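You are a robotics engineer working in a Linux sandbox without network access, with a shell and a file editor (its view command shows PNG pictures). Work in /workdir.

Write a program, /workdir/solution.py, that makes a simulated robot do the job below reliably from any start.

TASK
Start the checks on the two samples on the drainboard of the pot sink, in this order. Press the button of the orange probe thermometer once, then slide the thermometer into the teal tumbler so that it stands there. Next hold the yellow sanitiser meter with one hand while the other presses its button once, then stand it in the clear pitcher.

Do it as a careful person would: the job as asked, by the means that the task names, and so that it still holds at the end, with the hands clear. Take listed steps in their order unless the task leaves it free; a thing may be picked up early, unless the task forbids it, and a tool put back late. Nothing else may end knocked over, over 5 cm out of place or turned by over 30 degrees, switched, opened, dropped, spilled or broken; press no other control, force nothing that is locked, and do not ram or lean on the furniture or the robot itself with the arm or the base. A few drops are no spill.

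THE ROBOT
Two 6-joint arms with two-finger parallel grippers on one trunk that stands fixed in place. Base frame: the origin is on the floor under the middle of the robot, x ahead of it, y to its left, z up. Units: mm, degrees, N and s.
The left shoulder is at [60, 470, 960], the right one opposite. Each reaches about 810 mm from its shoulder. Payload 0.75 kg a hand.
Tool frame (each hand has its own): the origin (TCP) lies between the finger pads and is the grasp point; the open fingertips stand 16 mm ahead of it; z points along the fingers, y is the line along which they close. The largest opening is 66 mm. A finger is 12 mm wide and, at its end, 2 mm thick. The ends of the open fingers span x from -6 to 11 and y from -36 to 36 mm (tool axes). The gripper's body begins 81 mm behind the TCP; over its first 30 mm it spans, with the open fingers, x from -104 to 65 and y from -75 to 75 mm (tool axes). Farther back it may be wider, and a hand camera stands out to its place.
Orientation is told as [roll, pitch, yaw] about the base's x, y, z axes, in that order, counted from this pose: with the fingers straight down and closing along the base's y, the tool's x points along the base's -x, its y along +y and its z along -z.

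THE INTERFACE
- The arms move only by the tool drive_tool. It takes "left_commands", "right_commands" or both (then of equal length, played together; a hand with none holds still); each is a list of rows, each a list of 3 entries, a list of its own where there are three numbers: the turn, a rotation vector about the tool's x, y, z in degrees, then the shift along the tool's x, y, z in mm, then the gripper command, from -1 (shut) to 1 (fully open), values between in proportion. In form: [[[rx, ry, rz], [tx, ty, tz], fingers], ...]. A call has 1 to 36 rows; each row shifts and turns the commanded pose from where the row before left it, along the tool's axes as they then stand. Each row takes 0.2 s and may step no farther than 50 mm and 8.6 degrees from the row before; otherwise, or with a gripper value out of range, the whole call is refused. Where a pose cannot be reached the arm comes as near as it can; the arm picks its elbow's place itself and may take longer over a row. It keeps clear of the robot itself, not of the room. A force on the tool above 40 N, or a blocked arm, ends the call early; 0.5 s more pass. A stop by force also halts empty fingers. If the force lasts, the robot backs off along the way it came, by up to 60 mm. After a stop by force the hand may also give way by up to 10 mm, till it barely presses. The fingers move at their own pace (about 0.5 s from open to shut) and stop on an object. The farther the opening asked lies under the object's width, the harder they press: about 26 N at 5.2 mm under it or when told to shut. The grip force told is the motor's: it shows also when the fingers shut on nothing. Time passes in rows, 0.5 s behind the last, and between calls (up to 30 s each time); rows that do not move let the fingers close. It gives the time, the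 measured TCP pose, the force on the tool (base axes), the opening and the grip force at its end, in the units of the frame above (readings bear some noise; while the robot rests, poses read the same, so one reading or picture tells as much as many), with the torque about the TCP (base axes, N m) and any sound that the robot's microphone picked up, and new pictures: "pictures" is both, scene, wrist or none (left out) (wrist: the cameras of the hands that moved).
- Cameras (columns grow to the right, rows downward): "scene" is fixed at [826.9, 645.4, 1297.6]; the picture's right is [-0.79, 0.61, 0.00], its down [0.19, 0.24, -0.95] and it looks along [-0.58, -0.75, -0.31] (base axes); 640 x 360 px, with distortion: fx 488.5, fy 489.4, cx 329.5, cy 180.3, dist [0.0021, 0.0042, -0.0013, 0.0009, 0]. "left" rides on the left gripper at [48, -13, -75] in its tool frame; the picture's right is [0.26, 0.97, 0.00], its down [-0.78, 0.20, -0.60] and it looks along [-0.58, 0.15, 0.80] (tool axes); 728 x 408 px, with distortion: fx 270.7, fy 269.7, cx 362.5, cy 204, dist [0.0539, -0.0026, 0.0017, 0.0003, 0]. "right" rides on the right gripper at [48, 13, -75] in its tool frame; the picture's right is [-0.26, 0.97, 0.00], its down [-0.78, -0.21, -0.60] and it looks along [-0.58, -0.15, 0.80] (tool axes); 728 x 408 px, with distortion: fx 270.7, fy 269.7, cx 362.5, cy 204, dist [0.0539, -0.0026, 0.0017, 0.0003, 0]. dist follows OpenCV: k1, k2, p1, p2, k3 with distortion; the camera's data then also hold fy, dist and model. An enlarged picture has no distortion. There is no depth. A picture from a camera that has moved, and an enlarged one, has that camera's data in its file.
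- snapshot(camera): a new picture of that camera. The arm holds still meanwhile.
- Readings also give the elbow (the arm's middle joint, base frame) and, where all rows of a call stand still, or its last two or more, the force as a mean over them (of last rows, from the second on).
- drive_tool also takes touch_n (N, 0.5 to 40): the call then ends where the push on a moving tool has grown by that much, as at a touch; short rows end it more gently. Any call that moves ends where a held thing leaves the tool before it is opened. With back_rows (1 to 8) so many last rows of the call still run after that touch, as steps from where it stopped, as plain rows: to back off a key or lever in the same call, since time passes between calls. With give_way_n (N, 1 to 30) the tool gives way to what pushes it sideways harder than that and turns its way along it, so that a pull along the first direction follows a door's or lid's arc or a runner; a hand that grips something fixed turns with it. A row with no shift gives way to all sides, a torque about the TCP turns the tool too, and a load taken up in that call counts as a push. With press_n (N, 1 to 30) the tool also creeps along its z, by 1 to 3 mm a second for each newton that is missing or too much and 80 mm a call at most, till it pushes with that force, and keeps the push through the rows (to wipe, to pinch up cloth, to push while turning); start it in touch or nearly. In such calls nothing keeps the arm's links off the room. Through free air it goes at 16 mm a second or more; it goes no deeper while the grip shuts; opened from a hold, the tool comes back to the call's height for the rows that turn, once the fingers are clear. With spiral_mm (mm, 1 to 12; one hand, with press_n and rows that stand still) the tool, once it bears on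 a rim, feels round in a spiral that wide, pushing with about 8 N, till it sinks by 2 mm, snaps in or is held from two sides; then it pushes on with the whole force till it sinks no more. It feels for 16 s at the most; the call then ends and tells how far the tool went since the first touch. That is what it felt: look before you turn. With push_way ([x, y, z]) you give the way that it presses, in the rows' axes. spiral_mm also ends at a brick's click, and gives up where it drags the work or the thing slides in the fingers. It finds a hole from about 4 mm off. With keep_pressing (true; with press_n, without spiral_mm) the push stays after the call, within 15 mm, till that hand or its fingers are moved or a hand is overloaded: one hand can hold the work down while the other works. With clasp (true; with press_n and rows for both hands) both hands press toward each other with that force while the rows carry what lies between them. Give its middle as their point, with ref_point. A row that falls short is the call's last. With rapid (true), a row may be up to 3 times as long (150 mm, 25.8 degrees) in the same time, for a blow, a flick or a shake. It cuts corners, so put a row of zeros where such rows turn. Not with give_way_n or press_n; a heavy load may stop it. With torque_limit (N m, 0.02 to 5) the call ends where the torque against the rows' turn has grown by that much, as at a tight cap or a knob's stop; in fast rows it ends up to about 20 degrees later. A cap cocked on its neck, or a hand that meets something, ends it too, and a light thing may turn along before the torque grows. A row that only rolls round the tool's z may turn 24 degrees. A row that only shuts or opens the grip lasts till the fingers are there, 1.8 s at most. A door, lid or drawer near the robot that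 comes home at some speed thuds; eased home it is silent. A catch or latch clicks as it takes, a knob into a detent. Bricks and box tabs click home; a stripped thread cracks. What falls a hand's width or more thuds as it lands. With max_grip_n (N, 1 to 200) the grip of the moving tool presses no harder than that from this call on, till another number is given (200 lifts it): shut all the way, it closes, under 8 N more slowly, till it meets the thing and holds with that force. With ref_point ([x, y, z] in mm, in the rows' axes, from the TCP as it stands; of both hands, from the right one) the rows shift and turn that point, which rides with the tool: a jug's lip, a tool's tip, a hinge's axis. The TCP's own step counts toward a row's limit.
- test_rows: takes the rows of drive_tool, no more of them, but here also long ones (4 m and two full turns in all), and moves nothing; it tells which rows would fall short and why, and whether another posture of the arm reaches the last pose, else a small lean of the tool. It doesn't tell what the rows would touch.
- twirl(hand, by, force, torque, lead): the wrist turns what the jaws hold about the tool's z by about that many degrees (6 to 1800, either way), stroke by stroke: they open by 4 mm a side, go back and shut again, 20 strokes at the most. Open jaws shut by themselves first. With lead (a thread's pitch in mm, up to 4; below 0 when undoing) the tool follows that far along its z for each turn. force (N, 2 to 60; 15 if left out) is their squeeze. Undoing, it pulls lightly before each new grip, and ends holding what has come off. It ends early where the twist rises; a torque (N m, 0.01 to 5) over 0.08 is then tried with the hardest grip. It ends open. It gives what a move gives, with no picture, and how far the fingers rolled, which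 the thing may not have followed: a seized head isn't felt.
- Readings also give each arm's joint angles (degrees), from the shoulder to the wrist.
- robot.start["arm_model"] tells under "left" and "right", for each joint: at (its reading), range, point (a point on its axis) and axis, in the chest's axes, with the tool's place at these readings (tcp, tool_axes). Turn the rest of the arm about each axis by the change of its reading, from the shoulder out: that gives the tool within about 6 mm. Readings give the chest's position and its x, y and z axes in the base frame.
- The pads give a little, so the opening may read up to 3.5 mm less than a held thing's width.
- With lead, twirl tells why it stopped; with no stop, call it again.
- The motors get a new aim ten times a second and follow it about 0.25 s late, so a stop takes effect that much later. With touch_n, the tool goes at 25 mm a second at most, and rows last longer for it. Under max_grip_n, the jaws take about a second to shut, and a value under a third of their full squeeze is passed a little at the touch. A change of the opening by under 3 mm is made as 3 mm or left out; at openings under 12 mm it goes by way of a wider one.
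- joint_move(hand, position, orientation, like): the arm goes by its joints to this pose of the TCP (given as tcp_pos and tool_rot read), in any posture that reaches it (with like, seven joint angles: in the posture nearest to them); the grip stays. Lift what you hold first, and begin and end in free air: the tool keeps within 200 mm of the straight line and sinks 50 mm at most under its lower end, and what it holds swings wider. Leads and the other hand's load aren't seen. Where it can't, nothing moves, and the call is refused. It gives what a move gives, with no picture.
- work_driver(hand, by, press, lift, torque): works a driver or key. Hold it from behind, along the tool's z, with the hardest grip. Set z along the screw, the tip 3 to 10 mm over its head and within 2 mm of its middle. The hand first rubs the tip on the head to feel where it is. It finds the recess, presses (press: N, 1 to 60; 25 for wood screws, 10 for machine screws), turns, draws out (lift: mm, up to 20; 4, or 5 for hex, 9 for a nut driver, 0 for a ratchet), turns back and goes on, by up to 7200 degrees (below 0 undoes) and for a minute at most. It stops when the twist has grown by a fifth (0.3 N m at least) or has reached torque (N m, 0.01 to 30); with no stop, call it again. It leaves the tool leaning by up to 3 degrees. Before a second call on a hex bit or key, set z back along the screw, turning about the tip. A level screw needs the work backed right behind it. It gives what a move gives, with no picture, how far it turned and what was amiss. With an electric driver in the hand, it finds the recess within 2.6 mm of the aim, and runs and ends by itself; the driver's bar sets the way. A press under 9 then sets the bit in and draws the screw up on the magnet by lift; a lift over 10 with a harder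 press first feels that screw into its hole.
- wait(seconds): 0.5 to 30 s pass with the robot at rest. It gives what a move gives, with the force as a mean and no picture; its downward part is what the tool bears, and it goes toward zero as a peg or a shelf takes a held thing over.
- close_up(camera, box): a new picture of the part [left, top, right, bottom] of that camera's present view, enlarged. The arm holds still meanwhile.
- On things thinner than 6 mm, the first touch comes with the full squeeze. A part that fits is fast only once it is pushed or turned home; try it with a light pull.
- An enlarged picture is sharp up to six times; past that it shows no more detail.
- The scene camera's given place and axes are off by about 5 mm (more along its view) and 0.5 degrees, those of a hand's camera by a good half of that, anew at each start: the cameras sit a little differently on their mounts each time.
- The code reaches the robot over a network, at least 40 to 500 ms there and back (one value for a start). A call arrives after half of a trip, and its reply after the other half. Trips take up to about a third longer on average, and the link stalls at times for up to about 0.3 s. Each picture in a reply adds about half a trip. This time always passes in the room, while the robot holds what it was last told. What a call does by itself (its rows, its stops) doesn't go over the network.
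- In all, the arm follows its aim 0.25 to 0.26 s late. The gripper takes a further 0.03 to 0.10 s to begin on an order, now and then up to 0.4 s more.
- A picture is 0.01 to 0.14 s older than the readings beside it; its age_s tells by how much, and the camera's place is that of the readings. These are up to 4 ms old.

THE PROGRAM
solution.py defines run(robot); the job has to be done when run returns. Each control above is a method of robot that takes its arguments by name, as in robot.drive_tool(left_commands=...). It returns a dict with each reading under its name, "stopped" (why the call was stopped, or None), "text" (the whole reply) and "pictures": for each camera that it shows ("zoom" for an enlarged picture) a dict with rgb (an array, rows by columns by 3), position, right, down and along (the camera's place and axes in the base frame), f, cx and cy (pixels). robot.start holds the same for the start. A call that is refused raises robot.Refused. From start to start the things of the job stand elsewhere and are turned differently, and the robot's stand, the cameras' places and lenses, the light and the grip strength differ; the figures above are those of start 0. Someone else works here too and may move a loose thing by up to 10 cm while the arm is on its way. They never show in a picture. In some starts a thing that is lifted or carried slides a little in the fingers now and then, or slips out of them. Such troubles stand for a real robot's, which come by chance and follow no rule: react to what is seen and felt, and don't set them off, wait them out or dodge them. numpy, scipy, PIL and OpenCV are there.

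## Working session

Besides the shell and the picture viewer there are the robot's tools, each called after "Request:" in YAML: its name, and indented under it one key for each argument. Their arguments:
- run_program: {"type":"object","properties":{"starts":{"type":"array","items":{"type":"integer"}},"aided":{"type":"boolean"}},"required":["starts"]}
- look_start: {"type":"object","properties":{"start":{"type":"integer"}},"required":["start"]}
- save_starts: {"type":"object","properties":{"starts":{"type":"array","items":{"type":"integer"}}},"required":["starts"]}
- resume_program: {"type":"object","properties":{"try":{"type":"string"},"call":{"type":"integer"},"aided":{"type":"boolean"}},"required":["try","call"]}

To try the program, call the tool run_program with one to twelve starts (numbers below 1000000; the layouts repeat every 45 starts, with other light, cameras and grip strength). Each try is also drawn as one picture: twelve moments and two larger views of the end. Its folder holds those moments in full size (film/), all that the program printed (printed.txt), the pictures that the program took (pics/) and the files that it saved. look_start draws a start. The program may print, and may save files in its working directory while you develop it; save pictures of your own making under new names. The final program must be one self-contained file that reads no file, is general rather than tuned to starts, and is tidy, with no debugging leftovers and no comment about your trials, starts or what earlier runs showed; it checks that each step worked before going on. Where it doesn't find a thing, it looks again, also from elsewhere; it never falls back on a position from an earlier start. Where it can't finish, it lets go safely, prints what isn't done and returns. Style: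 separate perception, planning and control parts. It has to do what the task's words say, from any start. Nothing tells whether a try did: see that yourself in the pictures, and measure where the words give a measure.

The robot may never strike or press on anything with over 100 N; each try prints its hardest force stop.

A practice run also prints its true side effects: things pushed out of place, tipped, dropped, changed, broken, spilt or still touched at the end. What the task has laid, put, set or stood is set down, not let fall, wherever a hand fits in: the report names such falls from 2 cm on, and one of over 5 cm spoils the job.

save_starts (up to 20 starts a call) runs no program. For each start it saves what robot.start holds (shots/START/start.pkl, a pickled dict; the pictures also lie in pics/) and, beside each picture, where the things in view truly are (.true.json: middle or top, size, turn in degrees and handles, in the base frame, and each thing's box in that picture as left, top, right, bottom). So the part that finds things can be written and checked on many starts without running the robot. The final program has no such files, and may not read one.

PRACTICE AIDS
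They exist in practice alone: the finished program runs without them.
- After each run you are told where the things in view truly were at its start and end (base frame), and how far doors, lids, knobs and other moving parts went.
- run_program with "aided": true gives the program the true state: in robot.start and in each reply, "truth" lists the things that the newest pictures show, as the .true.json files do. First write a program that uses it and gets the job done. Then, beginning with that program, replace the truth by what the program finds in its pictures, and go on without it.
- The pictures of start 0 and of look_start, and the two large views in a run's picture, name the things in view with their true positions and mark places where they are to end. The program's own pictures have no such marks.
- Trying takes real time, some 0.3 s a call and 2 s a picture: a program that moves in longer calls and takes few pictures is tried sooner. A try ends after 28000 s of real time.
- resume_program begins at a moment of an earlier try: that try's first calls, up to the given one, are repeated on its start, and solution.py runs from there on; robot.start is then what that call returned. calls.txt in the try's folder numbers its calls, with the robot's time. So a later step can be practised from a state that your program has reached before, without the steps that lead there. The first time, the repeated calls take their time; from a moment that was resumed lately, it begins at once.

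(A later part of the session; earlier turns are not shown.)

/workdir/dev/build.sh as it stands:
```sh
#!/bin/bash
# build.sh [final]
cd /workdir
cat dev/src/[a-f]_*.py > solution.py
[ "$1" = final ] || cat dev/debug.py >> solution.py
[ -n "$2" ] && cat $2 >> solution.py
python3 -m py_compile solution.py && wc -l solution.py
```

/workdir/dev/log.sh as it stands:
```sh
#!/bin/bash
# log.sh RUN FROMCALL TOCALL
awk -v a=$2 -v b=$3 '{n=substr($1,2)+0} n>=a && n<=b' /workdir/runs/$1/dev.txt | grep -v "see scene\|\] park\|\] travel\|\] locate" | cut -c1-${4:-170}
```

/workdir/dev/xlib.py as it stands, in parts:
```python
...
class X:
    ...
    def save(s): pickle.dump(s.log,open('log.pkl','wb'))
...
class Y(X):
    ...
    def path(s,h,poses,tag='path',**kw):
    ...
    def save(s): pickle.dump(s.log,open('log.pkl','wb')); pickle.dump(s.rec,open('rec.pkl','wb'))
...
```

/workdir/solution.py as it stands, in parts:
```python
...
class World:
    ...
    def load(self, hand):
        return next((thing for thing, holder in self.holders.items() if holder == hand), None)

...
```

View /tmp/s37.png

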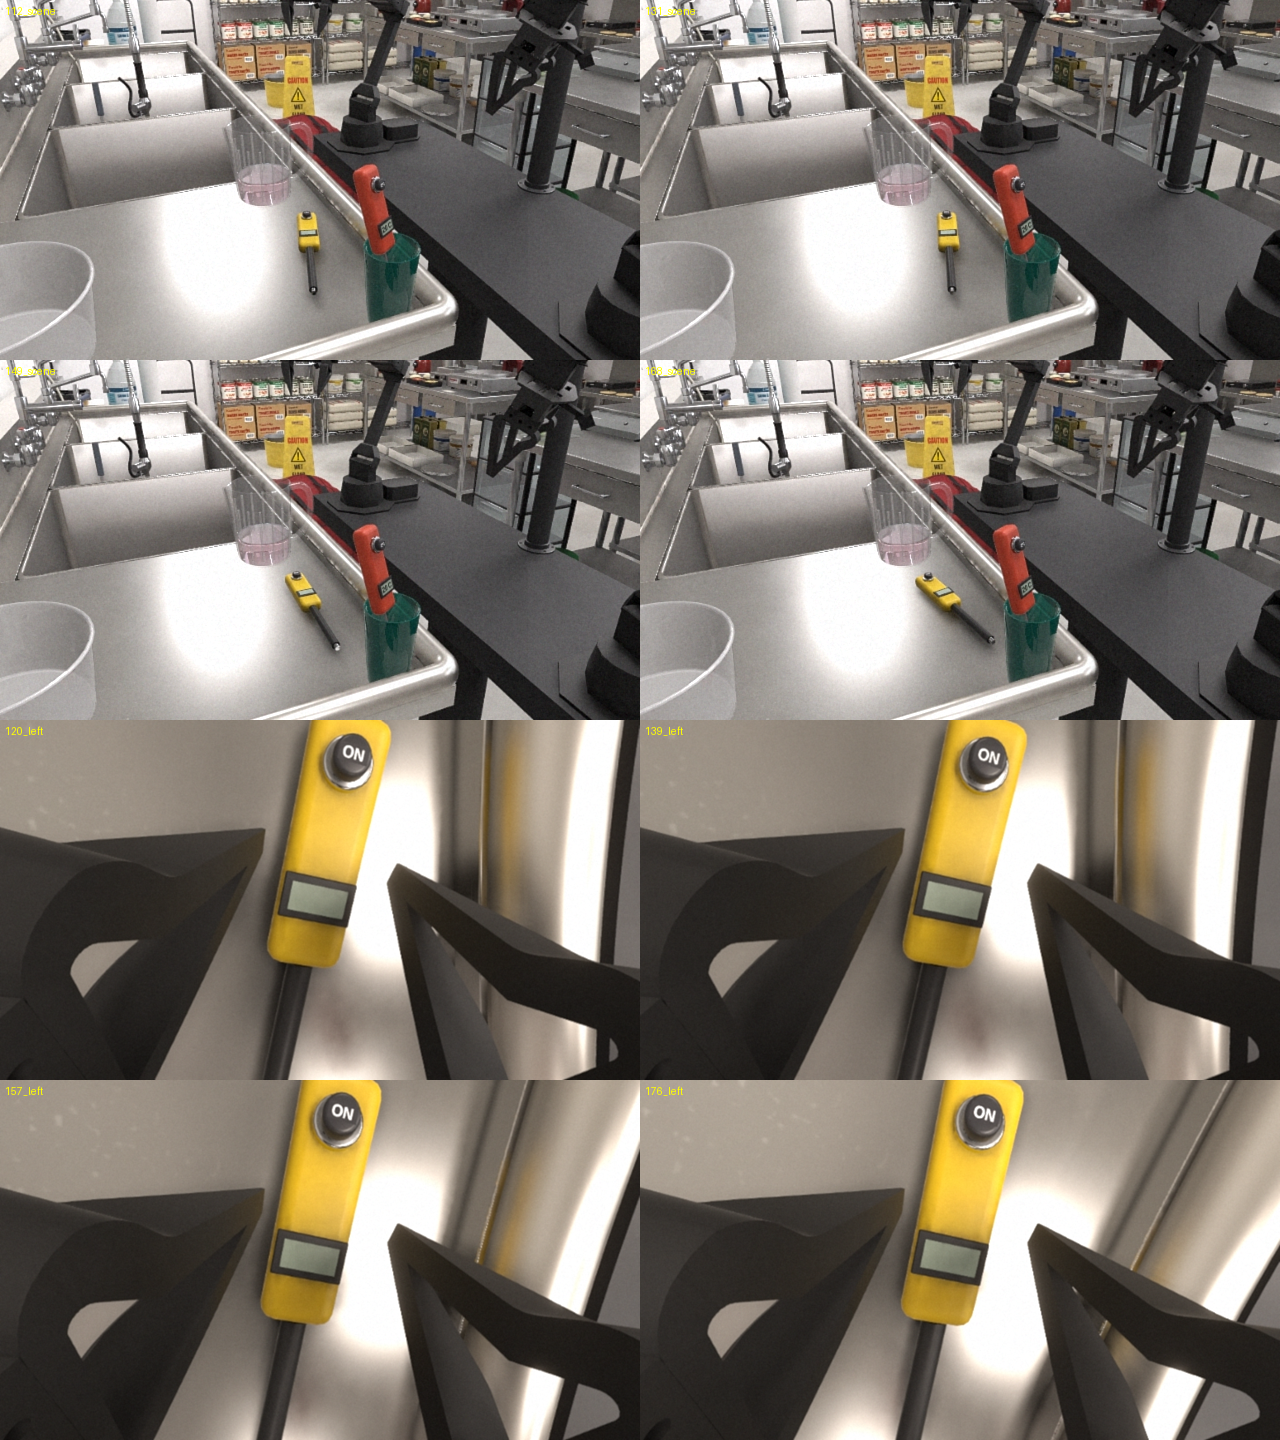

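```bash
cd /workdir; cp solution.py dev/final_v7.py; md5sum solution.py; dev/build.sh debug; cat log.sh; ls dev | head -80 | tr '\n' ' '
```

```text
6a328bc543db990beb48cc1d4be36bea  solution.py
2258 solution.py
D.pkl boards.pkl build.sh debug.py dry.sh dry.txt dry2.txt dry_new.txt e1.py e2.py e3.py e4.py ed.py exp_slide.py final_v7.py fuzz.py fuzz1.txt fuzz2.txt fuzz3.py fuzz3.txt handle.pkl hres.pkl log.sh m.png m0.png m1.png m2.png mkdata.py mktub.py mont.py moves.py press.pkl q_new.pkl q_old.pkl rec.py resume.py resume2.py scenes0.png scenes1.png scenes2.png show.py src src_v1 src_v2 src_v3 src_v4 src_v5 src_v6 summ.py survey.pkl t1.py t10.py t11.py t12.py t13.py t14.py t15.py t2.py t20.py t21.py t22.py t23.py t24.py t25.py t26.py t27.py t28.py t29.py t3.py t30.py t31.py t32.py t33.py t34.py t35.py t36.py t37.py t4.py t40.py t41.py cat: log.sh: No such file or directory
```

Request:
run_program:
  starts: [37]
  aided: true

```text
start 37: the program ran to its end; ended at 398 s after 170 calls; force stops 0; side effects: none; picture: runs/056_start37/film.png
truly, at the start (base frame, mm): probe thermometer on key middle [706.0, 272.0, 922.0], slid to -0.0 (shut 0.0, open 4.0); probe thermometer middle [659.0, 192.0, 904.0], turned -30.0 degrees; sanitiser meter middle [470.0, 146.0, 904.0], turned 162.0 degrees; sanitiser meter on key middle [439.0, 55.0, 922.0], slid to -0.0 (shut 0.0, open 4.0); pitcher middle [446.0, -112.0, 977.0], turned -175.0 degrees; tumbler middle [424.0, 349.0, 956.0], turned -97.0 degrees
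truly, at the end (base frame, mm): probe thermometer on key middle [428.0, 325.0, 1103.0], slid to -0.0 (shut 0.0, open 4.0); probe thermometer middle [426.0, 336.0, 1009.0], turned -180.0 degrees; sanitiser meter middle [475.0, -120.0, 1005.0], turned 152.0 degrees; sanitiser meter on key middle [457.0, -147.0, 1098.0], slid to -0.0 (shut 0.0, open 4.0); tumbler middle [424.0, 349.0, 956.0], turned -97.0 degrees; pitcher middle [446.0, -112.0, 977.0], turned -175.0 degrees
truly, parts that move: probe thermometer on key slides from 0 (shut) to 4 (open) mm: -0 at the start, -0 to 3.5 on the way, -0 at the end; sanitiser meter on key slides from 0 (shut) to 4 (open) mm: -0 at the start, -0 to 3.7 on the way, -0 at the end
Trouble: the left arm stopped: stopped in row 15 (left hand): the held thing left the tool; the commanded pose is now the measured one
```

```bash
cd /workdir; cp dev/final_v7.py solution.py; md5sum solution.py; cat dev/log.sh; cat dev/debug.py; grep -n -i "pick_up\|grip\|Trouble\|left the tool" runs/056_start37/dev.txt | cut -c1-200 | head -40
```

```text
6a328bc543db990beb48cc1d4be36bea  solution.py
#!/bin/bash
# log.sh RUN FROMCALL TOCALL
awk -v a=$2 -v b=$3 '{n=substr($1,2)+0} n>=a && n<=b' /workdir/runs/$1/dev.txt | grep -v "see scene\|\] park\|\] travel\|\] locate" | cut -c1-${4:-170}


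# ---- development logging (never part of the final program) ----
import pickle as _pk, time as _tm, traceback as _tb, os as _os
np.set_printoptions(precision=1, suppress=True, linewidth=200)
_LOG = open("dev.txt", "w"); _REC = []; _TRUE = {}; _ST = {"clock": 0, "n": 0}
def _p(*a): print(f"[{_ST['n']} {_ST['clock']:.0f}]", *a, file=_LOG, flush=True)
def _truth(ts):
    T = {t['name']: t for t in ts}
    for th, n, k in ((THERMOMETER, 'probe thermometer', 57.5), (METER, 'sanitiser meter', 61.5)):
        if n in T and n + ' on key' in T:
            c, key = np.array(T[n]['centre'], float), np.array(T[n + ' on key']['centre'], float)
            _TRUE[th] = ('key', key, c, _ST['n'])
    if 'tumbler' in T: _TRUE[TUMBLER] = ('v', np.array(T['tumbler']['centre'][:2]), 0, _ST['n'])
    if 'pitcher' in T:
        y = T['pitcher']['yaw']; _TRUE[PITCHER] = ('v', place(shift(*T['pitcher']['centre']) @ turn(Z, y), (-32, 0, 0))[:2], y, _ST['n'])
class _Robot:
    def __init__(s, r): s.r = r; s.start = r.start; s.Refused = r.Refused; _truth(r.start.get('truth', []))
    def __getattr__(s, name):
        def call(**kw):
            o = getattr(s.r, name)(**kw); _ST['n'] += 1; _ST['clock'] = o.get('clock', _ST['clock'])
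            if o.get('pictures'): _truth(o.get('truth') or []); _ST['pic'] = o['pictures']; _ST['truth'] = o.get('truth')
            if name == 'drive_tool':
                h = 'left' if 'left_commands' in kw else 'right'; q = np.delete(o[h + '_joint angles'], 2)
                _p('  drive', h[0], len(kw[h + '_commands']), np.array(o[h + '_tcp_pos']), 'q', q.round().astype(int), 'F', round(float(length(np.array(o[h + '_force'])))), 'w', o[h + '_gripper_width'], o.get('heard') or '', o['stopped'] or '', [k for k in o if 'reach' in k] or '')
            return o
        return call
def _wrap(cls, name, show=None):
    f = getattr(cls, name)
    def g(self, *a, **k):
        args = [getattr(x, 'name', x) for x in a if isinstance(x, (str, Instrument, Vessel))]
        if not show: _p(name, *args)
        try: r = f(self, *a, **k)
        except Trouble as e:
            if not getattr(e, 'shown', 0): _p('TROUBLE', e); e.shown = 1
            raise
        if show: show(self, r, *a, **k)
        return r
    setattr(cls, name, g)
for _n in ('survey', 'locate', 'travel', 'park', 'pick_up', 'press', 'stand', 'drag', 'lay_down', 'next_step', 'regrasp', 'hold_out', 'let_loose'):
    if hasattr(Job, _n): _wrap(Job, _n)
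def _desc(G):
    r = grasp_roll(G); G = turn(X, -r) @ G; z = G[:3, 2]; tip = place(G, FINGERTIP)
    return f"tip{tip} b{np.degrees(np.arctan2(-z[0], -z[2])):.0f} s{np.degrees(np.arcsin(G[2, 1])):.0f} w{np.degrees(np.arcsin(G[0, 1])):.0f} {'A' if G[0, 0] > 0 else 'B'}{int(r) or ''}"
_wrap(Planner, 'choose', lambda s, r, *a: _p('  choose', r[1], f'{r[0]:.1f}', _desc(r[2][2]) if r[1] else ''))
_wrap(Arms, 'settle', lambda s, r, h, T, within=2, point=FINGERTIP, slack=0: _p('  settled', f'{s.miss(h, T, point):.1f}', offset(T, s.world.tool(h))))
_wrap(Arms, 'glide', lambda *a, **k: 0)
_obs = World.observe
def _observe(s, cam, th, si, check_only=False):
    d = offset(s.pose(th), si.pose); r = _obs(s, cam, th, si, check_only); _ST['obs'] += f" (q{si.quality:.2f} d{d.round().astype(int)} {'ok' if r else 'NO'})"; return r
World.observe = _observe
def _plain(w):
    d = dict(w.__dict__)
    for k in ('anchors', 'holders'): d[k] = {t.name: v for t, v in d[k].items()}
    for k, v in d.items():
        if isinstance(v, set): d[k] = [t.name for t in v]
    return _pk.dumps(d)
_fnd = Eyes._find
def _find(s, cam, view, th, *a, **k):
    w = s.world; _ST['obs'] = ''; before = _plain(w)
    r = _fnd(s, cam, view, th, *a, **k); e = ''
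    _REC.append(dict(n=_ST['n'], cam=cam, thing=th.name, world=before, after=_plain(w), pic=next(iter(_ST['pic'].values())), truth=_ST['truth'], found=r))
    if th in _TRUE and th in w.anchors and _TRUE[th][3] == _ST['n']:
        t = _TRUE[th]; T = w.pose(th)
        e = f"err {place(T, (35, 0, 18)) - t[1]} {place(T, (-57.5 if th is THERMOMETER else -61.5, 0, 0)) - t[2]}" if t[0] == 'key' else f"err {place(T)[:2] - t[1]}"
        if th is PITCHER: e += f" yaw {t[2]}"
    if th is PITCHER and th in w.anchors: e += f" handle {w.handle_yaws(0)[0]} n{len(w.handle_yaws(0.25))} v{len(w.handle_views)} {w.handle_in_doubt()}"
    if w.holders.get(th): e += ' held ' + _desc(w.grasp(th))
    _p('  see', cam, th.name, r, _ST['obs'], e); return r
Eyes._find = _find
_DRV = []; _drv = Arms._drive
def _drive(s, hand, aims, *a, **k):
    w = s.world; e = dict(hand=hand, aim0=s.aims[hand].copy(), q0=w.readings[hand].copy(), aims=np.array(aims), load=bool(w.load(hand)), ok=False); _DRV.append(e)
    try: r = _drv(s, hand, aims, *a, **k); e['ok'] = True; return r
    finally: e['q1'] = w.readings[hand].copy(); e['n'] = _ST['n']
Arms._drive = _drive
_run = run
def run(robot):
    t0 = _tm.process_time()
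    try: _run(_Robot(robot))
    except Exception: _p(_tb.format_exc()); raise
    finally: _pk.dump(_REC, open('rec.pkl', 'wb')); _pk.dump(_DRV, open('drv.pkl', 'wb')); _p('cpu', round(_tm.process_time() - t0))
128:[55 116] pick_up thermometer
148:[66 146]   drive l 36 [ 557.2  285.7 1000.8] q [ 17  28  63   9  79 -48] F 2 w 0.0  stopped in row 15 (left hand): the held thing left the tool; the commanded pose is now the measured one 
149:[66 146] TROUBLE the left arm stopped: stopped in row 15 (left hand): the held thing left the tool; the commanded pose is now the measured one
167:[71 156] pick_up thermometer
223:[100 221] pick_up meter
```

Request:
run_program:
  starts: [80,81,82,83,84,86,87,88,89,130,127,172]
  aided: false

```text
start 80: the program ran to its end; ended at 366 s after 167 calls; force stops 0; side effects: none; picture: runs/057_start80/film.png
truly, at the start (base frame, mm): probe thermometer on key middle [503.0, 78.0, 922.0], slid to -0.0 (shut 0.0, open 4.0); probe thermometer middle [545.0, 161.0, 904.0], turned 153.0 degrees; teal cup top [386.0, 292.0, 897.0], turned -8.0 degrees; sanitiser meter middle [364.0, 109.0, 904.0], turned 176.0 degrees; sanitiser meter on key middle [358.0, 13.0, 922.0], slid to -0.0 (shut 0.0, open 4.0); tumbler middle [386.0, 292.0, 956.0], turned -8.0 degrees; pitcher middle [445.0, -152.0, 977.0], turned -37.0 degrees
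truly, at the end (base frame, mm): probe thermometer on key middle [385.0, 268.0, 1102.0], slid to -0.0 (shut 0.0, open 4.0); probe thermometer middle [386.0, 279.0, 1009.0], turned 176.0 degrees; teal cup top [386.0, 292.0, 897.0], turned -8.0 degrees; sanitiser meter middle [432.0, -130.0, 1004.0], turned -88.0 degrees; sanitiser meter on key middle [464.0, -130.0, 1097.0], slid to -0.0 (shut 0.0, open 4.0); tumbler middle [386.0, 292.0, 956.0], turned -8.0 degrees; pitcher middle [446.0, -152.0, 977.0], turned -37.0 degrees
truly, parts that move: probe thermometer on key slides from 0 (shut) to 4 (open) mm: -0 at the start, -0 to 3.5 on the way, -0 at the end; sanitiser meter on key slides from 0 (shut) to 4 (open) mm: -0 at the start, -0 to 2.6 on the way, -0 at the end
Trouble: the thermometer's button did not click

start 81: the program ran to its end; ended at 367 s after 180 calls; force stops 0; side effects: none; picture: runs/057_start81/film.png
truly, at the start (base frame, mm): probe thermometer on key middle [547.0, -101.0, 922.0], slid to -0.0 (shut 0.0, open 4.0); probe thermometer middle [501.0, -21.0, 904.0], turned -150.0 degrees; sanitiser meter middle [380.0, -103.0, 904.0], turned 180.0 degrees; sanitiser meter on key middle [380.0, -200.0, 922.0], slid to -0.0 (shut 0.0, open 4.0); tumbler middle [359.0, 141.0, 956.0], turned 50.0 degrees; pitcher middle [430.0, -305.0, 977.0], turned 179.0 degrees
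truly, at the end (base frame, mm): probe thermometer on key middle [359.0, 166.0, 1102.0], slid to -0.0 (shut 0.0, open 4.0); probe thermometer middle [360.0, 154.0, 1009.0], turned 1.0 degrees; teal cup top [359.0, 142.0, 897.0], turned 50.0 degrees; sanitiser meter middle [472.0, -298.0, 1004.0], turned -49.0 degrees; sanitiser meter on key middle [495.0, -275.0, 1097.0], slid to -0.0 (shut 0.0, open 4.0); pitcher middle [430.0, -305.0, 977.0], turned 179.0 degrees; tumbler middle [359.0, 142.0, 956.0], turned 50.0 degrees
truly, parts that move: probe thermometer on key slides from 0 (shut) to 4 (open) mm: -0 at the start, -0 to 2.5 on the way, -0 at the end; sanitiser meter on key slides from 0 (shut) to 4 (open) mm: -0 at the start, -0 to 2.8 on the way, -0 at the end
Trouble: the right hand does not see the thermometer

start 82: the program ran to its end; ended at 432 s after 174 calls; force stops 0; side effects: none; picture: runs/057_start82/film.png
truly, at the start (base frame, mm): probe thermometer on key middle [706.0, 272.0, 922.0], slid to -0.0 (shut 0.0, open 4.0); probe thermometer middle [659.0, 192.0, 904.0], turned -30.0 degrees; teal cup top [424.0, 349.0, 897.0], turned -97.0 degrees; sanitiser meter middle [470.0, 146.0, 904.0], turned 162.0 degrees; pitcher middle [446.0, -112.0, 977.0], turned -175.0 degrees; tumbler middle [424.0, 349.0, 956.0], turned -97.0 degrees
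truly, at the end (base frame, mm): probe thermometer middle [428.0, 337.0, 1009.0], turned -159.0 degrees; teal cup top [424.0, 349.0, 897.0], turned -97.0 degrees; sanitiser meter middle [490.0, -107.0, 1004.0], turned -77.0 degrees; sanitiser meter on key middle [521.0, -97.0, 1097.0], slid to -0.0 (shut 0.0, open 4.0); tumbler middle [424.0, 349.0, 956.0], turned -97.0 degrees; pitcher middle [446.0, -112.0, 977.0], turned -175.0 degrees
truly, parts that move: probe thermometer on key slides from 0 (shut) to 4 (open) mm: -0 at the start, -0 to 4 on the way, -0 at the end; sanitiser meter on key slides from 0 (shut) to 4 (open) mm: -0 at the start, -0 to 2.9 on the way, -0 at the end

start 83: the simulator could not run this start; take another

start 84: the program ran to its end; ended at 413 s after 199 calls; force stops 0; side effects: none; picture: runs/057_start84/film.png
truly, at the start (base frame, mm): probe thermometer on key middle [607.0, 110.0, 922.0], slid to -0.0 (shut 0.0, open 4.0); probe thermometer middle [551.0, 36.0, 904.0], turned -37.0 degrees; teal cup top [486.0, 220.0, 897.0], turned 140.0 degrees; sanitiser meter middle [386.0, 41.0, 904.0], turned 180.0 degrees; sanitiser meter on key middle [386.0, -55.0, 922.0], slid to -0.0 (shut 0.0, open 4.0); tumbler middle [486.0, 220.0, 956.0], turned 140.0 degrees; pitcher middle [451.0, -209.0, 977.0], turned -11.0 degrees
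truly, at the end (base frame, mm): probe thermometer on key middle [503.0, 237.0, 1102.0], slid to -0.0 (shut 0.0, open 4.0); probe thermometer middle [495.0, 228.0, 1009.0], turned -43.0 degrees; teal cup top [486.0, 220.0, 897.0], turned 140.0 degrees; sanitiser meter middle [431.0, -200.0, 1004.0], turned -75.0 degrees; sanitiser meter on key middle [462.0, -193.0, 1097.0], slid to -0.0 (shut 0.0, open 4.0); pitcher middle [451.0, -209.0, 977.0], turned -11.0 degrees; tumbler middle [486.0, 220.0, 956.0], turned 140.0 degrees
truly, parts that move: probe thermometer on key slides from 0 (shut) to 4 (open) mm: -0 at the start, -0 to 4 on the way, -0 at the end; sanitiser meter on key slides from 0 (shut) to 4 (open) mm: -0 at the start, -0 to 3.6 on the way, -0 at the end
Trouble: the meter is not where it was

start 86: the program ran to its end; ended at 371 s after 154 calls; force stops 0; side effects: none; picture: runs/057_start86/film.png
truly, at the start (base frame, mm): probe thermometer on key middle [575.0, -26.0, 922.0], slid to -0.0 (shut 0.0, open 4.0); probe thermometer middle [574.0, -118.0, 904.0], turned -1.0 degrees; teal cup top [341.0, 147.0, 897.0], turned 103.0 degrees; sanitiser meter middle [373.0, -61.0, 904.0], turned -53.0 degrees; sanitiser meter on key middle [450.0, -3.0, 922.0], slid to -0.0 (shut 0.0, open 4.0); pitcher middle [366.0, -260.0, 977.0], turned 175.0 degrees; tumbler middle [341.0, 147.0, 956.0], turned 103.0 degrees
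truly, at the end (base frame, mm): probe thermometer middle [353.0, 144.0, 1009.0], turned -104.0 degrees; teal cup top [341.0, 147.0, 897.0], turned 103.0 degrees; sanitiser meter middle [408.0, -256.0, 1004.0], turned -45.0 degrees; sanitiser meter on key middle [431.0, -233.0, 1097.0], slid to -0.0 (shut 0.0, open 4.0); pitcher middle [366.0, -260.0, 977.0], turned 175.0 degrees; tumbler middle [341.0, 147.0, 956.0], turned 103.0 degrees
truly, parts that move: probe thermometer on key slides from 0 (shut) to 4 (open) mm: -0 at the start, -0 to 3.3 on the way, -0 at the end; sanitiser meter on key slides from 0 (shut) to 4 (open) mm: -0 at the start, -0 to 4 on the way, -0 at the end

start 87: the program ran to its end; ended at 307 s after 137 calls; force stops 0; side effects: none; picture: runs/057_start87/film.png
truly, at the start (base frame, mm): probe thermometer on key middle [560.0, 120.0, 922.0], slid to -0.0 (shut 0.0, open 4.0); probe thermometer middle [625.0, 55.0, 904.0], turned 45.0 degrees; teal cup top [421.0, 283.0, 897.0], turned 31.0 degrees; sanitiser meter middle [480.0, 61.0, 904.0], turned 180.0 degrees; sanitiser meter on key middle [480.0, -36.0, 922.0], slid to -0.0 (shut 0.0, open 4.0); tumbler middle [421.0, 283.0, 956.0], turned 31.0 degrees; pitcher middle [507.0, -186.0, 977.0], turned 5.0 degrees
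truly, at the end (base frame, mm): probe thermometer on key middle [426.0, 259.0, 1103.0], slid to -0.0 (shut 0.0, open 4.0); probe thermometer middle [425.0, 271.0, 1009.0], turned -156.0 degrees; teal cup top [421.0, 283.0, 897.0], turned 32.0 degrees; sanitiser meter middle [487.0, -189.0, 1004.0], turned -90.0 degrees; sanitiser meter on key middle [519.0, -190.0, 1097.0], slid to -0.0 (shut 0.0, open 4.0); tumbler middle [421.0, 283.0, 956.0], turned 32.0 degrees; pitcher middle [507.0, -186.0, 977.0], turned 5.0 degrees
truly, parts that move: probe thermometer on key slides from 0 (shut) to 4 (open) mm: -0 at the start, -0 to 4 on the way, -0 at the end; sanitiser meter on key slides from 0 (shut) to 4 (open) mm: -0 at the start, -0 to 2.9 on the way, -0 at the end

start 88: the program ran to its end; ended at 283 s after 130 calls; force stops 0; side effects: none; picture: runs/057_start88/film.png
truly, at the start (base frame, mm): probe thermometer on key middle [440.0, 253.0, 922.0], slid to -0.0 (shut 0.0, open 4.0); probe thermometer middle [528.0, 225.0, 904.0], turned 72.0 degrees; sanitiser meter middle [343.0, 163.0, 904.0], turned 167.0 degrees; sanitiser meter on key middle [322.0, 69.0, 922.0], slid to -0.0 (shut 0.0, open 4.0); tumbler middle [395.0, 343.0, 956.0], turned 89.0 degrees; pitcher middle [521.0, -5.0, 977.0], turned -25.0 degrees
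truly, at the end (base frame, mm): probe thermometer middle [399.0, 331.0, 1009.0], turned -164.0 degrees; sanitiser meter middle [498.0, -2.0, 1004.0], turned -148.0 degrees; sanitiser meter on key middle [514.0, -30.0, 1097.0], slid to -0.0 (shut 0.0, open 4.0); tumbler middle [395.0, 343.0, 956.0], turned 89.0 degrees
truly, parts that move: probe thermometer on key slides from 0 (shut) to 4 (open) mm: -0 at the start, -0 to 3 on the way, -0 at the end; sanitiser meter on key slides from 0 (shut) to 4 (open) mm: -0 at the start, -0 to 3.1 on the way, -0 at the end

start 89: the program ran to its end; ended at 348 s after 153 calls; force stops 0; side effects: none; picture: runs/057_start89/film.png
truly, at the start (base frame, mm): probe thermometer on key middle [478.0, 97.0, 922.0], slid to -0.0 (shut 0.0, open 4.0); probe thermometer middle [569.0, 81.0, 904.0], turned 80.0 degrees; teal cup top [506.0, 258.0, 897.0], turned 25.0 degrees; sanitiser meter middle [395.0, 92.0, 904.0], turned 180.0 degrees; sanitiser meter on key middle [395.0, -5.0, 922.0], slid to -0.0 (shut 0.0, open 4.0); tumbler middle [506.0, 258.0, 956.0], turned 25.0 degrees; pitcher middle [494.0, -149.0, 977.0], turned -5.0 degrees
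truly, at the end (base frame, mm): probe thermometer on key middle [514.0, 235.0, 1102.0], slid to -0.0 (shut 0.0, open 4.0); probe thermometer middle [510.0, 246.0, 1009.0], turned -159.0 degrees; teal cup top [506.0, 258.0, 897.0], turned 25.0 degrees; sanitiser meter middle [474.0, -145.0, 1004.0], turned -89.0 degrees; sanitiser meter on key middle [506.0, -144.0, 1097.0], slid to -0.0 (shut 0.0, open 4.0); tumbler middle [506.0, 258.0, 956.0], turned 25.0 degrees; pitcher middle [494.0, -149.0, 977.0], turned -5.0 degrees
truly, parts that move: probe thermometer on key slides from 0 (shut) to 4 (open) mm: -0 at the start, -0 to 2.4 on the way, -0 at the end; sanitiser meter on key slides from 0 (shut) to 4 (open) mm: -0 at the start, -0 to 3.8 on the way, -0 at the end
Trouble: the left arm stopped: stopped in row 6 (left hand): the held thing left the tool; the commanded pose is now the measured one

start 130: the simulator could not run this start; take another

start 127: the program ran to its end; ended at 347 s after 155 calls; force stops 0; side effects: none; picture: runs/057_start127/film.png
truly, at the start (base frame, mm): probe thermometer on key middle [706.0, 272.0, 922.0], slid to -0.0 (shut 0.0, open 4.0); probe thermometer middle [659.0, 192.0, 904.0], turned -30.0 degrees; sanitiser meter middle [470.0, 146.0, 904.0], turned 162.0 degrees; sanitiser meter on key middle [439.0, 55.0, 922.0], slid to -0.0 (shut 0.0, open 4.0); tumbler middle [424.0, 349.0, 956.0], turned -97.0 degrees; pitcher middle [446.0, -112.0, 977.0], turned -175.0 degrees
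truly, at the end (base frame, mm): probe thermometer on key middle [428.0, 326.0, 1103.0], slid to -0.0 (shut 0.0, open 4.0); probe thermometer middle [427.0, 337.0, 1009.0], turned -175.0 degrees; sanitiser meter middle [473.0, -119.0, 1004.0], turned 154.0 degrees; sanitiser meter on key middle [459.0, -148.0, 1097.0], slid to -0.0 (shut 0.0, open 4.0); tumbler middle [424.0, 349.0, 956.0], turned -97.0 degrees; pitcher middle [446.0, -112.0, 977.0], turned -175.0 degrees
truly, parts that move: probe thermometer on key slides from 0 (shut) to 4 (open) mm: -0 at the start, -0 to 2.5 on the way, -0 at the end; sanitiser meter on key slides from 0 (shut) to 4 (open) mm: -0 at the start, -0 to 3.7 on the way, -0 at the end

start 172: the program ran to its end; ended at 437 s after 195 calls; force stops 0; side effects: none; picture: runs/057_start172/film.png
truly, at the start (base frame, mm): probe thermometer on key middle [706.0, 272.0, 922.0], slid to -0.0 (shut 0.0, open 4.0); probe thermometer middle [659.0, 192.0, 904.0], turned -30.0 degrees; teal cup top [424.0, 349.0, 897.0], turned -97.0 degrees; sanitiser meter middle [470.0, 146.0, 904.0], turned 162.0 degrees; sanitiser meter on key middle [439.0, 55.0, 922.0], slid to -0.0 (shut 0.0, open 4.0); pitcher middle [446.0, -112.0, 977.0], turned -175.0 degrees; tumbler middle [424.0, 349.0, 956.0], turned -97.0 degrees
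truly, at the end (base frame, mm): probe thermometer middle [425.0, 336.0, 1009.0], turned 177.0 degrees; teal cup top [424.0, 349.0, 897.0], turned -97.0 degrees; sanitiser meter middle [472.0, -119.0, 1004.0], turned 150.0 degrees; sanitiser meter on key middle [455.0, -146.0, 1097.0], slid to -0.0 (shut 0.0, open 4.0); tumbler middle [424.0, 349.0, 956.0], turned -97.0 degrees; pitcher middle [446.0, -112.0, 977.0], turned -175.0 degrees
truly, parts that move: probe thermometer on key slides from 0 (shut) to 4 (open) mm: -0 at the start, -0 to 3.5 on the way, -0 at the end; sanitiser meter on key slides from 0 (shut) to 4 (open) mm: -0 at the start, -0 to 3.8 on the way, -0 at the end
Trouble: the thermometer's button did not click
Trouble: the thermometer is not where it was
```

```bash
cd /workdir; python3 - <<'E'
from PIL import Image, ImageDraw
import glob, os
ims=[]
for s in [80,81,82,84,86,87,88,89,127,172]:
    f=sorted(glob.glob(f'runs/057_start{s}/film/*.png'))[-1]
    im=Image.open(f).convert('RGB').resize((512,288))
    ImageDraw.Draw(im).text((5,5),str(s),fill='yellow')
    ims.append(im)
W=Image.new('RGB',(1536,1152))
for i,im in enumerate(ims): W.paste(im,((i%3)*512,(i//3)*288))
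W.save('/tmp/ends057.png')
W=Image.new('RGB',(1560,5*146*1+0))
W=Image.new('RGB',(1560,3*2*219))
for r,run in enumerate(['054_start37','057_start80','057_start172']):
    fs=[f for f in sorted(glob.glob(f'runs/{run}/pics/*.png')) if ('left' in f or 'right' in f) and int(os.path.basename(f)[:3])>17][:8]
    for i,f in enumerate(fs):
        im=Image.open(f).convert('RGB').resize((390,219))
        ImageDraw.Draw(im).text((5,5),run+' '+os.path.basename(f),fill='yellow')
        W.paste(im,((i%4)*390,(2*r+i//4)*219))
W.save('/tmp/clicks.png')
E
```

```text
(no output)
```

View /tmp/ends057.png

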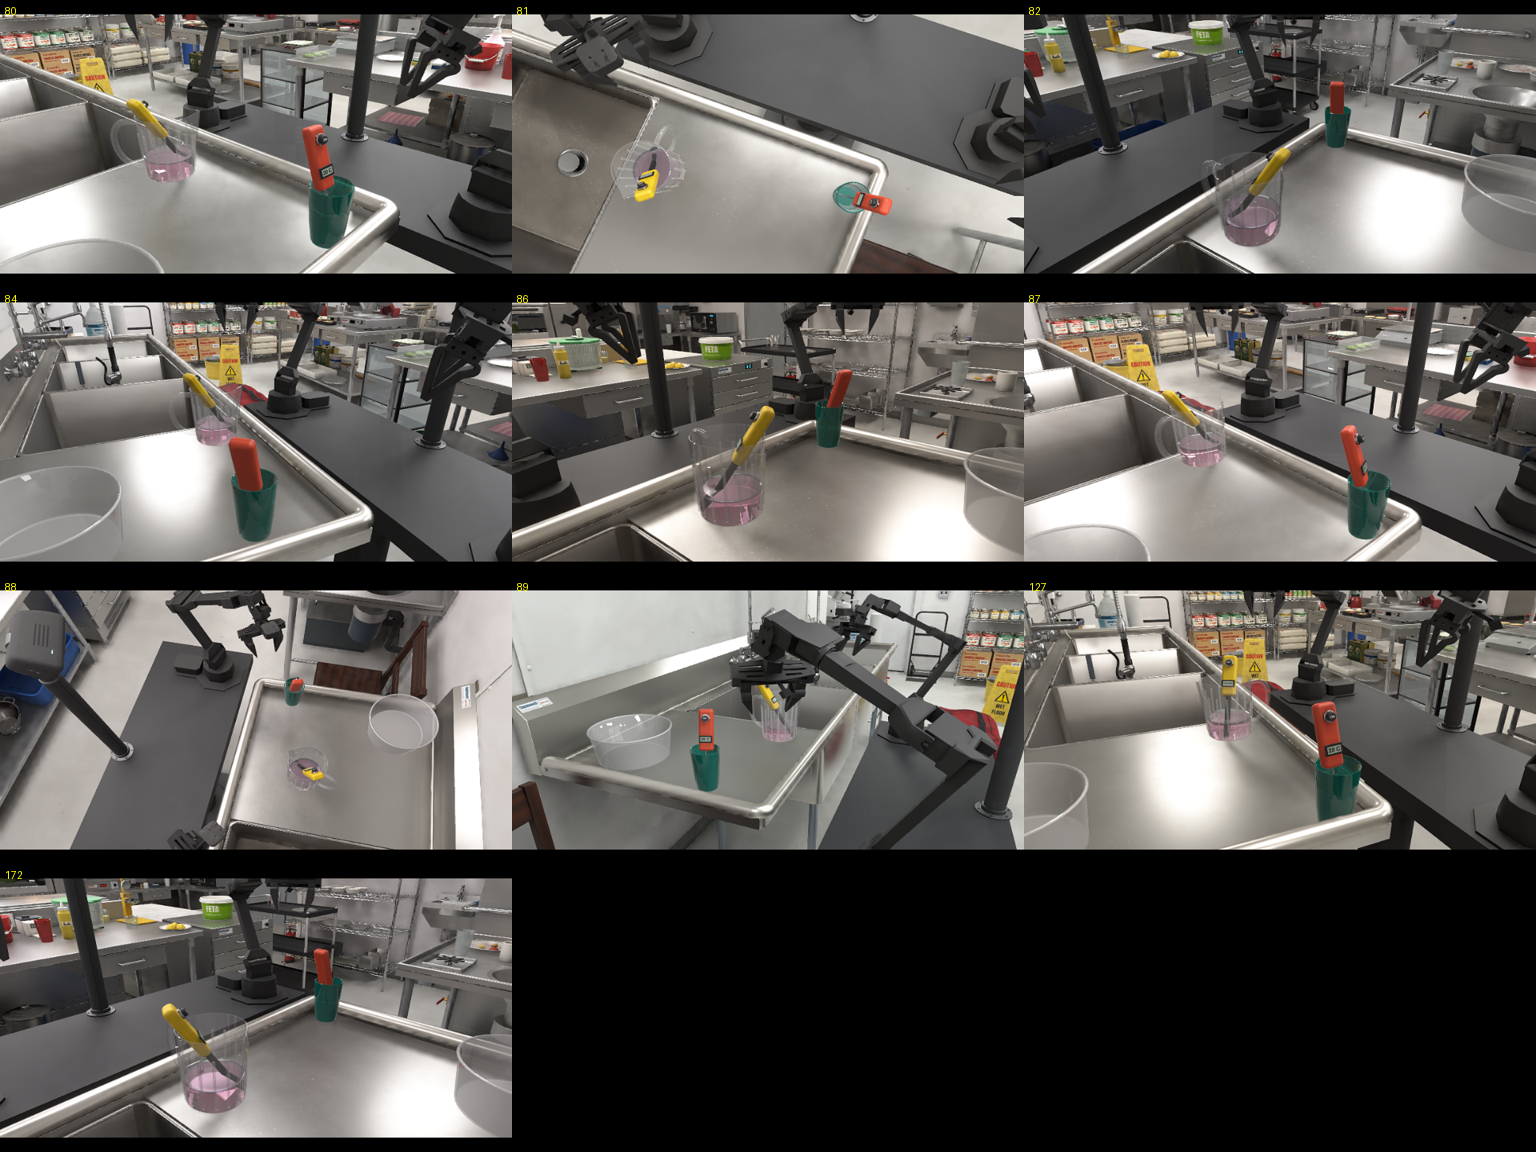

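View /tmp/clicks.png

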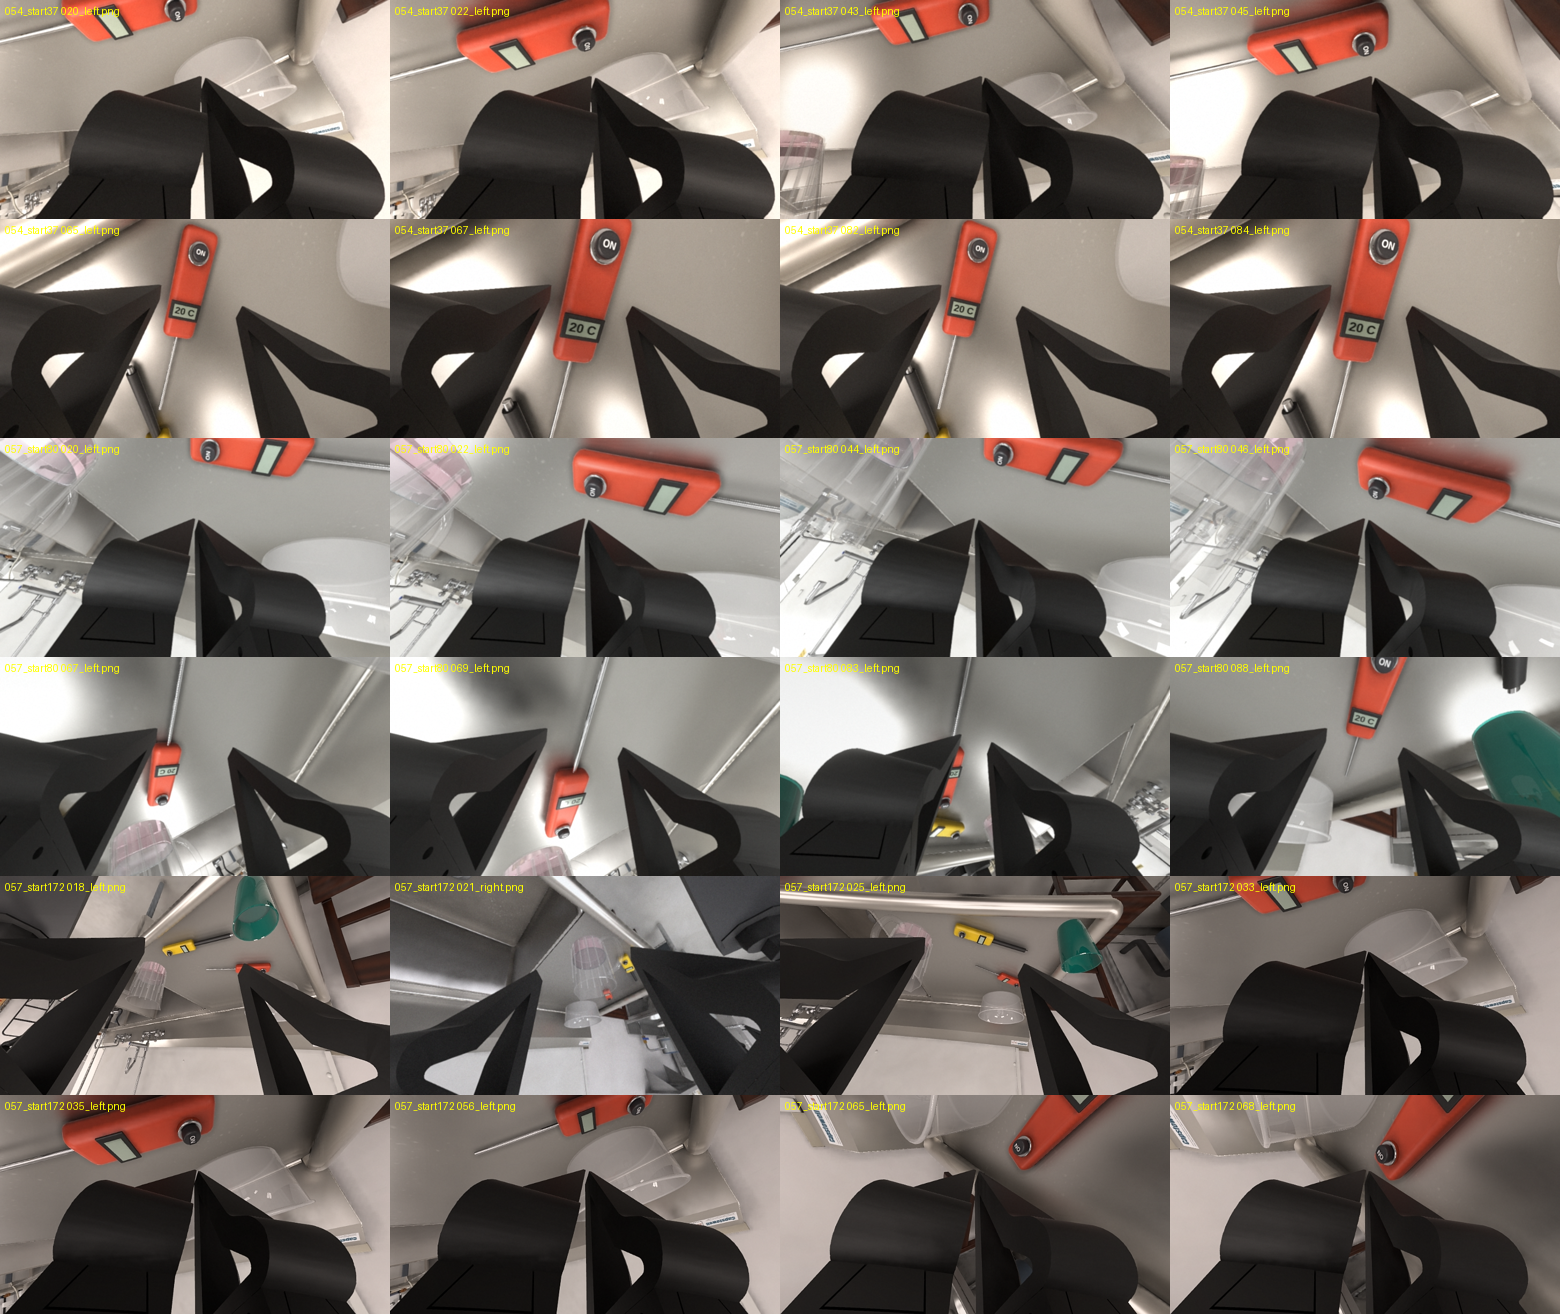

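View /workdir/runs/057_start89/film.png

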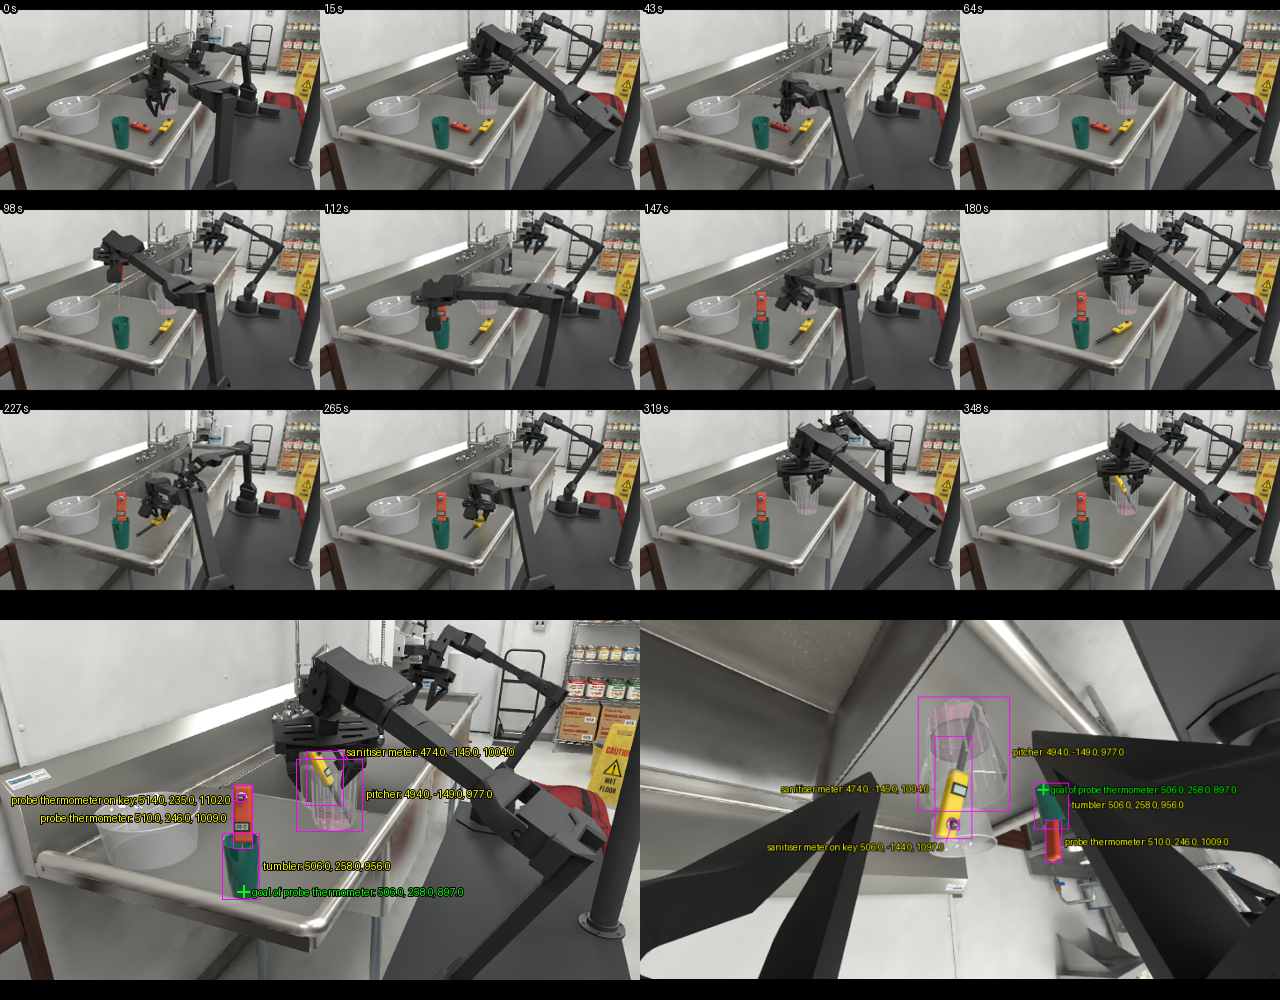

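```bash
cd /workdir; md5sum solution.py runs/054_start35/solution.py runs/055_start85/solution.py runs/057_start172/solution.py; grep -n -i "start [0-9]\|trial\|debug\|todo\|pickle\|truth\|open(" solution.py; grep -n "print(" solution.py; cat runs/05[457]_start*/printed.txt | sed 's/row [0-9]*/row N/' | cut -c1-100 | sort | uniq -c; python3 - <<'E'
import json,glob
fs=sorted(glob.glob('runs/057_start89/pics/*.json'))
for f in fs[-6:]:
    d=json.load(open(f)); print(f, d.get('position'))
E
```

```text
6a328bc543db990beb48cc1d4be36bea  solution.py
6a328bc543db990beb48cc1d4be36bea  runs/054_start35/solution.py
6a328bc543db990beb48cc1d4be36bea  runs/055_start85/solution.py
6a328bc543db990beb48cc1d4be36bea  runs/057_start172/solution.py
1076:        trial = deepcopy(world)
1077:        trial.put_on_board(thing, sighting.pose)
1078:        if trial.observe(camera, thing, sighting):
270:    def footprint(self):
299:    def footprint(self):
2146:            print(f"Trouble: {trouble}")
2172:        print("Not done:", "; ".join(words for words, _, _ in self.steps_left()))
      5 Trouble: the left arm stopped: stopped in row N (left hand): the held thing left the tool; the comma
      1 Trouble: the meter is not where it was
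      1 Trouble: the right hand does not see the thermometer
      1 Trouble: the thermometer is not where it was
      3 Trouble: the thermometer's button did not click
runs/057_start89/pics/171_scene.json [1.7, 1008.3, 1462.9]
runs/057_start89/pics/172_right.json [450.1, -163.6, 1276.3]
runs/057_start89/pics/176_right.json [444.9, -171.9, 1236.1]
runs/057_start89/pics/181_scene.json [1.7, 1008.3, 1462.9]
runs/057_start89/pics/182_zoom.json [1.7, 1008.3, 1462.9]
runs/057_start89/pics/183_zoom.json [1.7, 1008.3, 1462.9]
```

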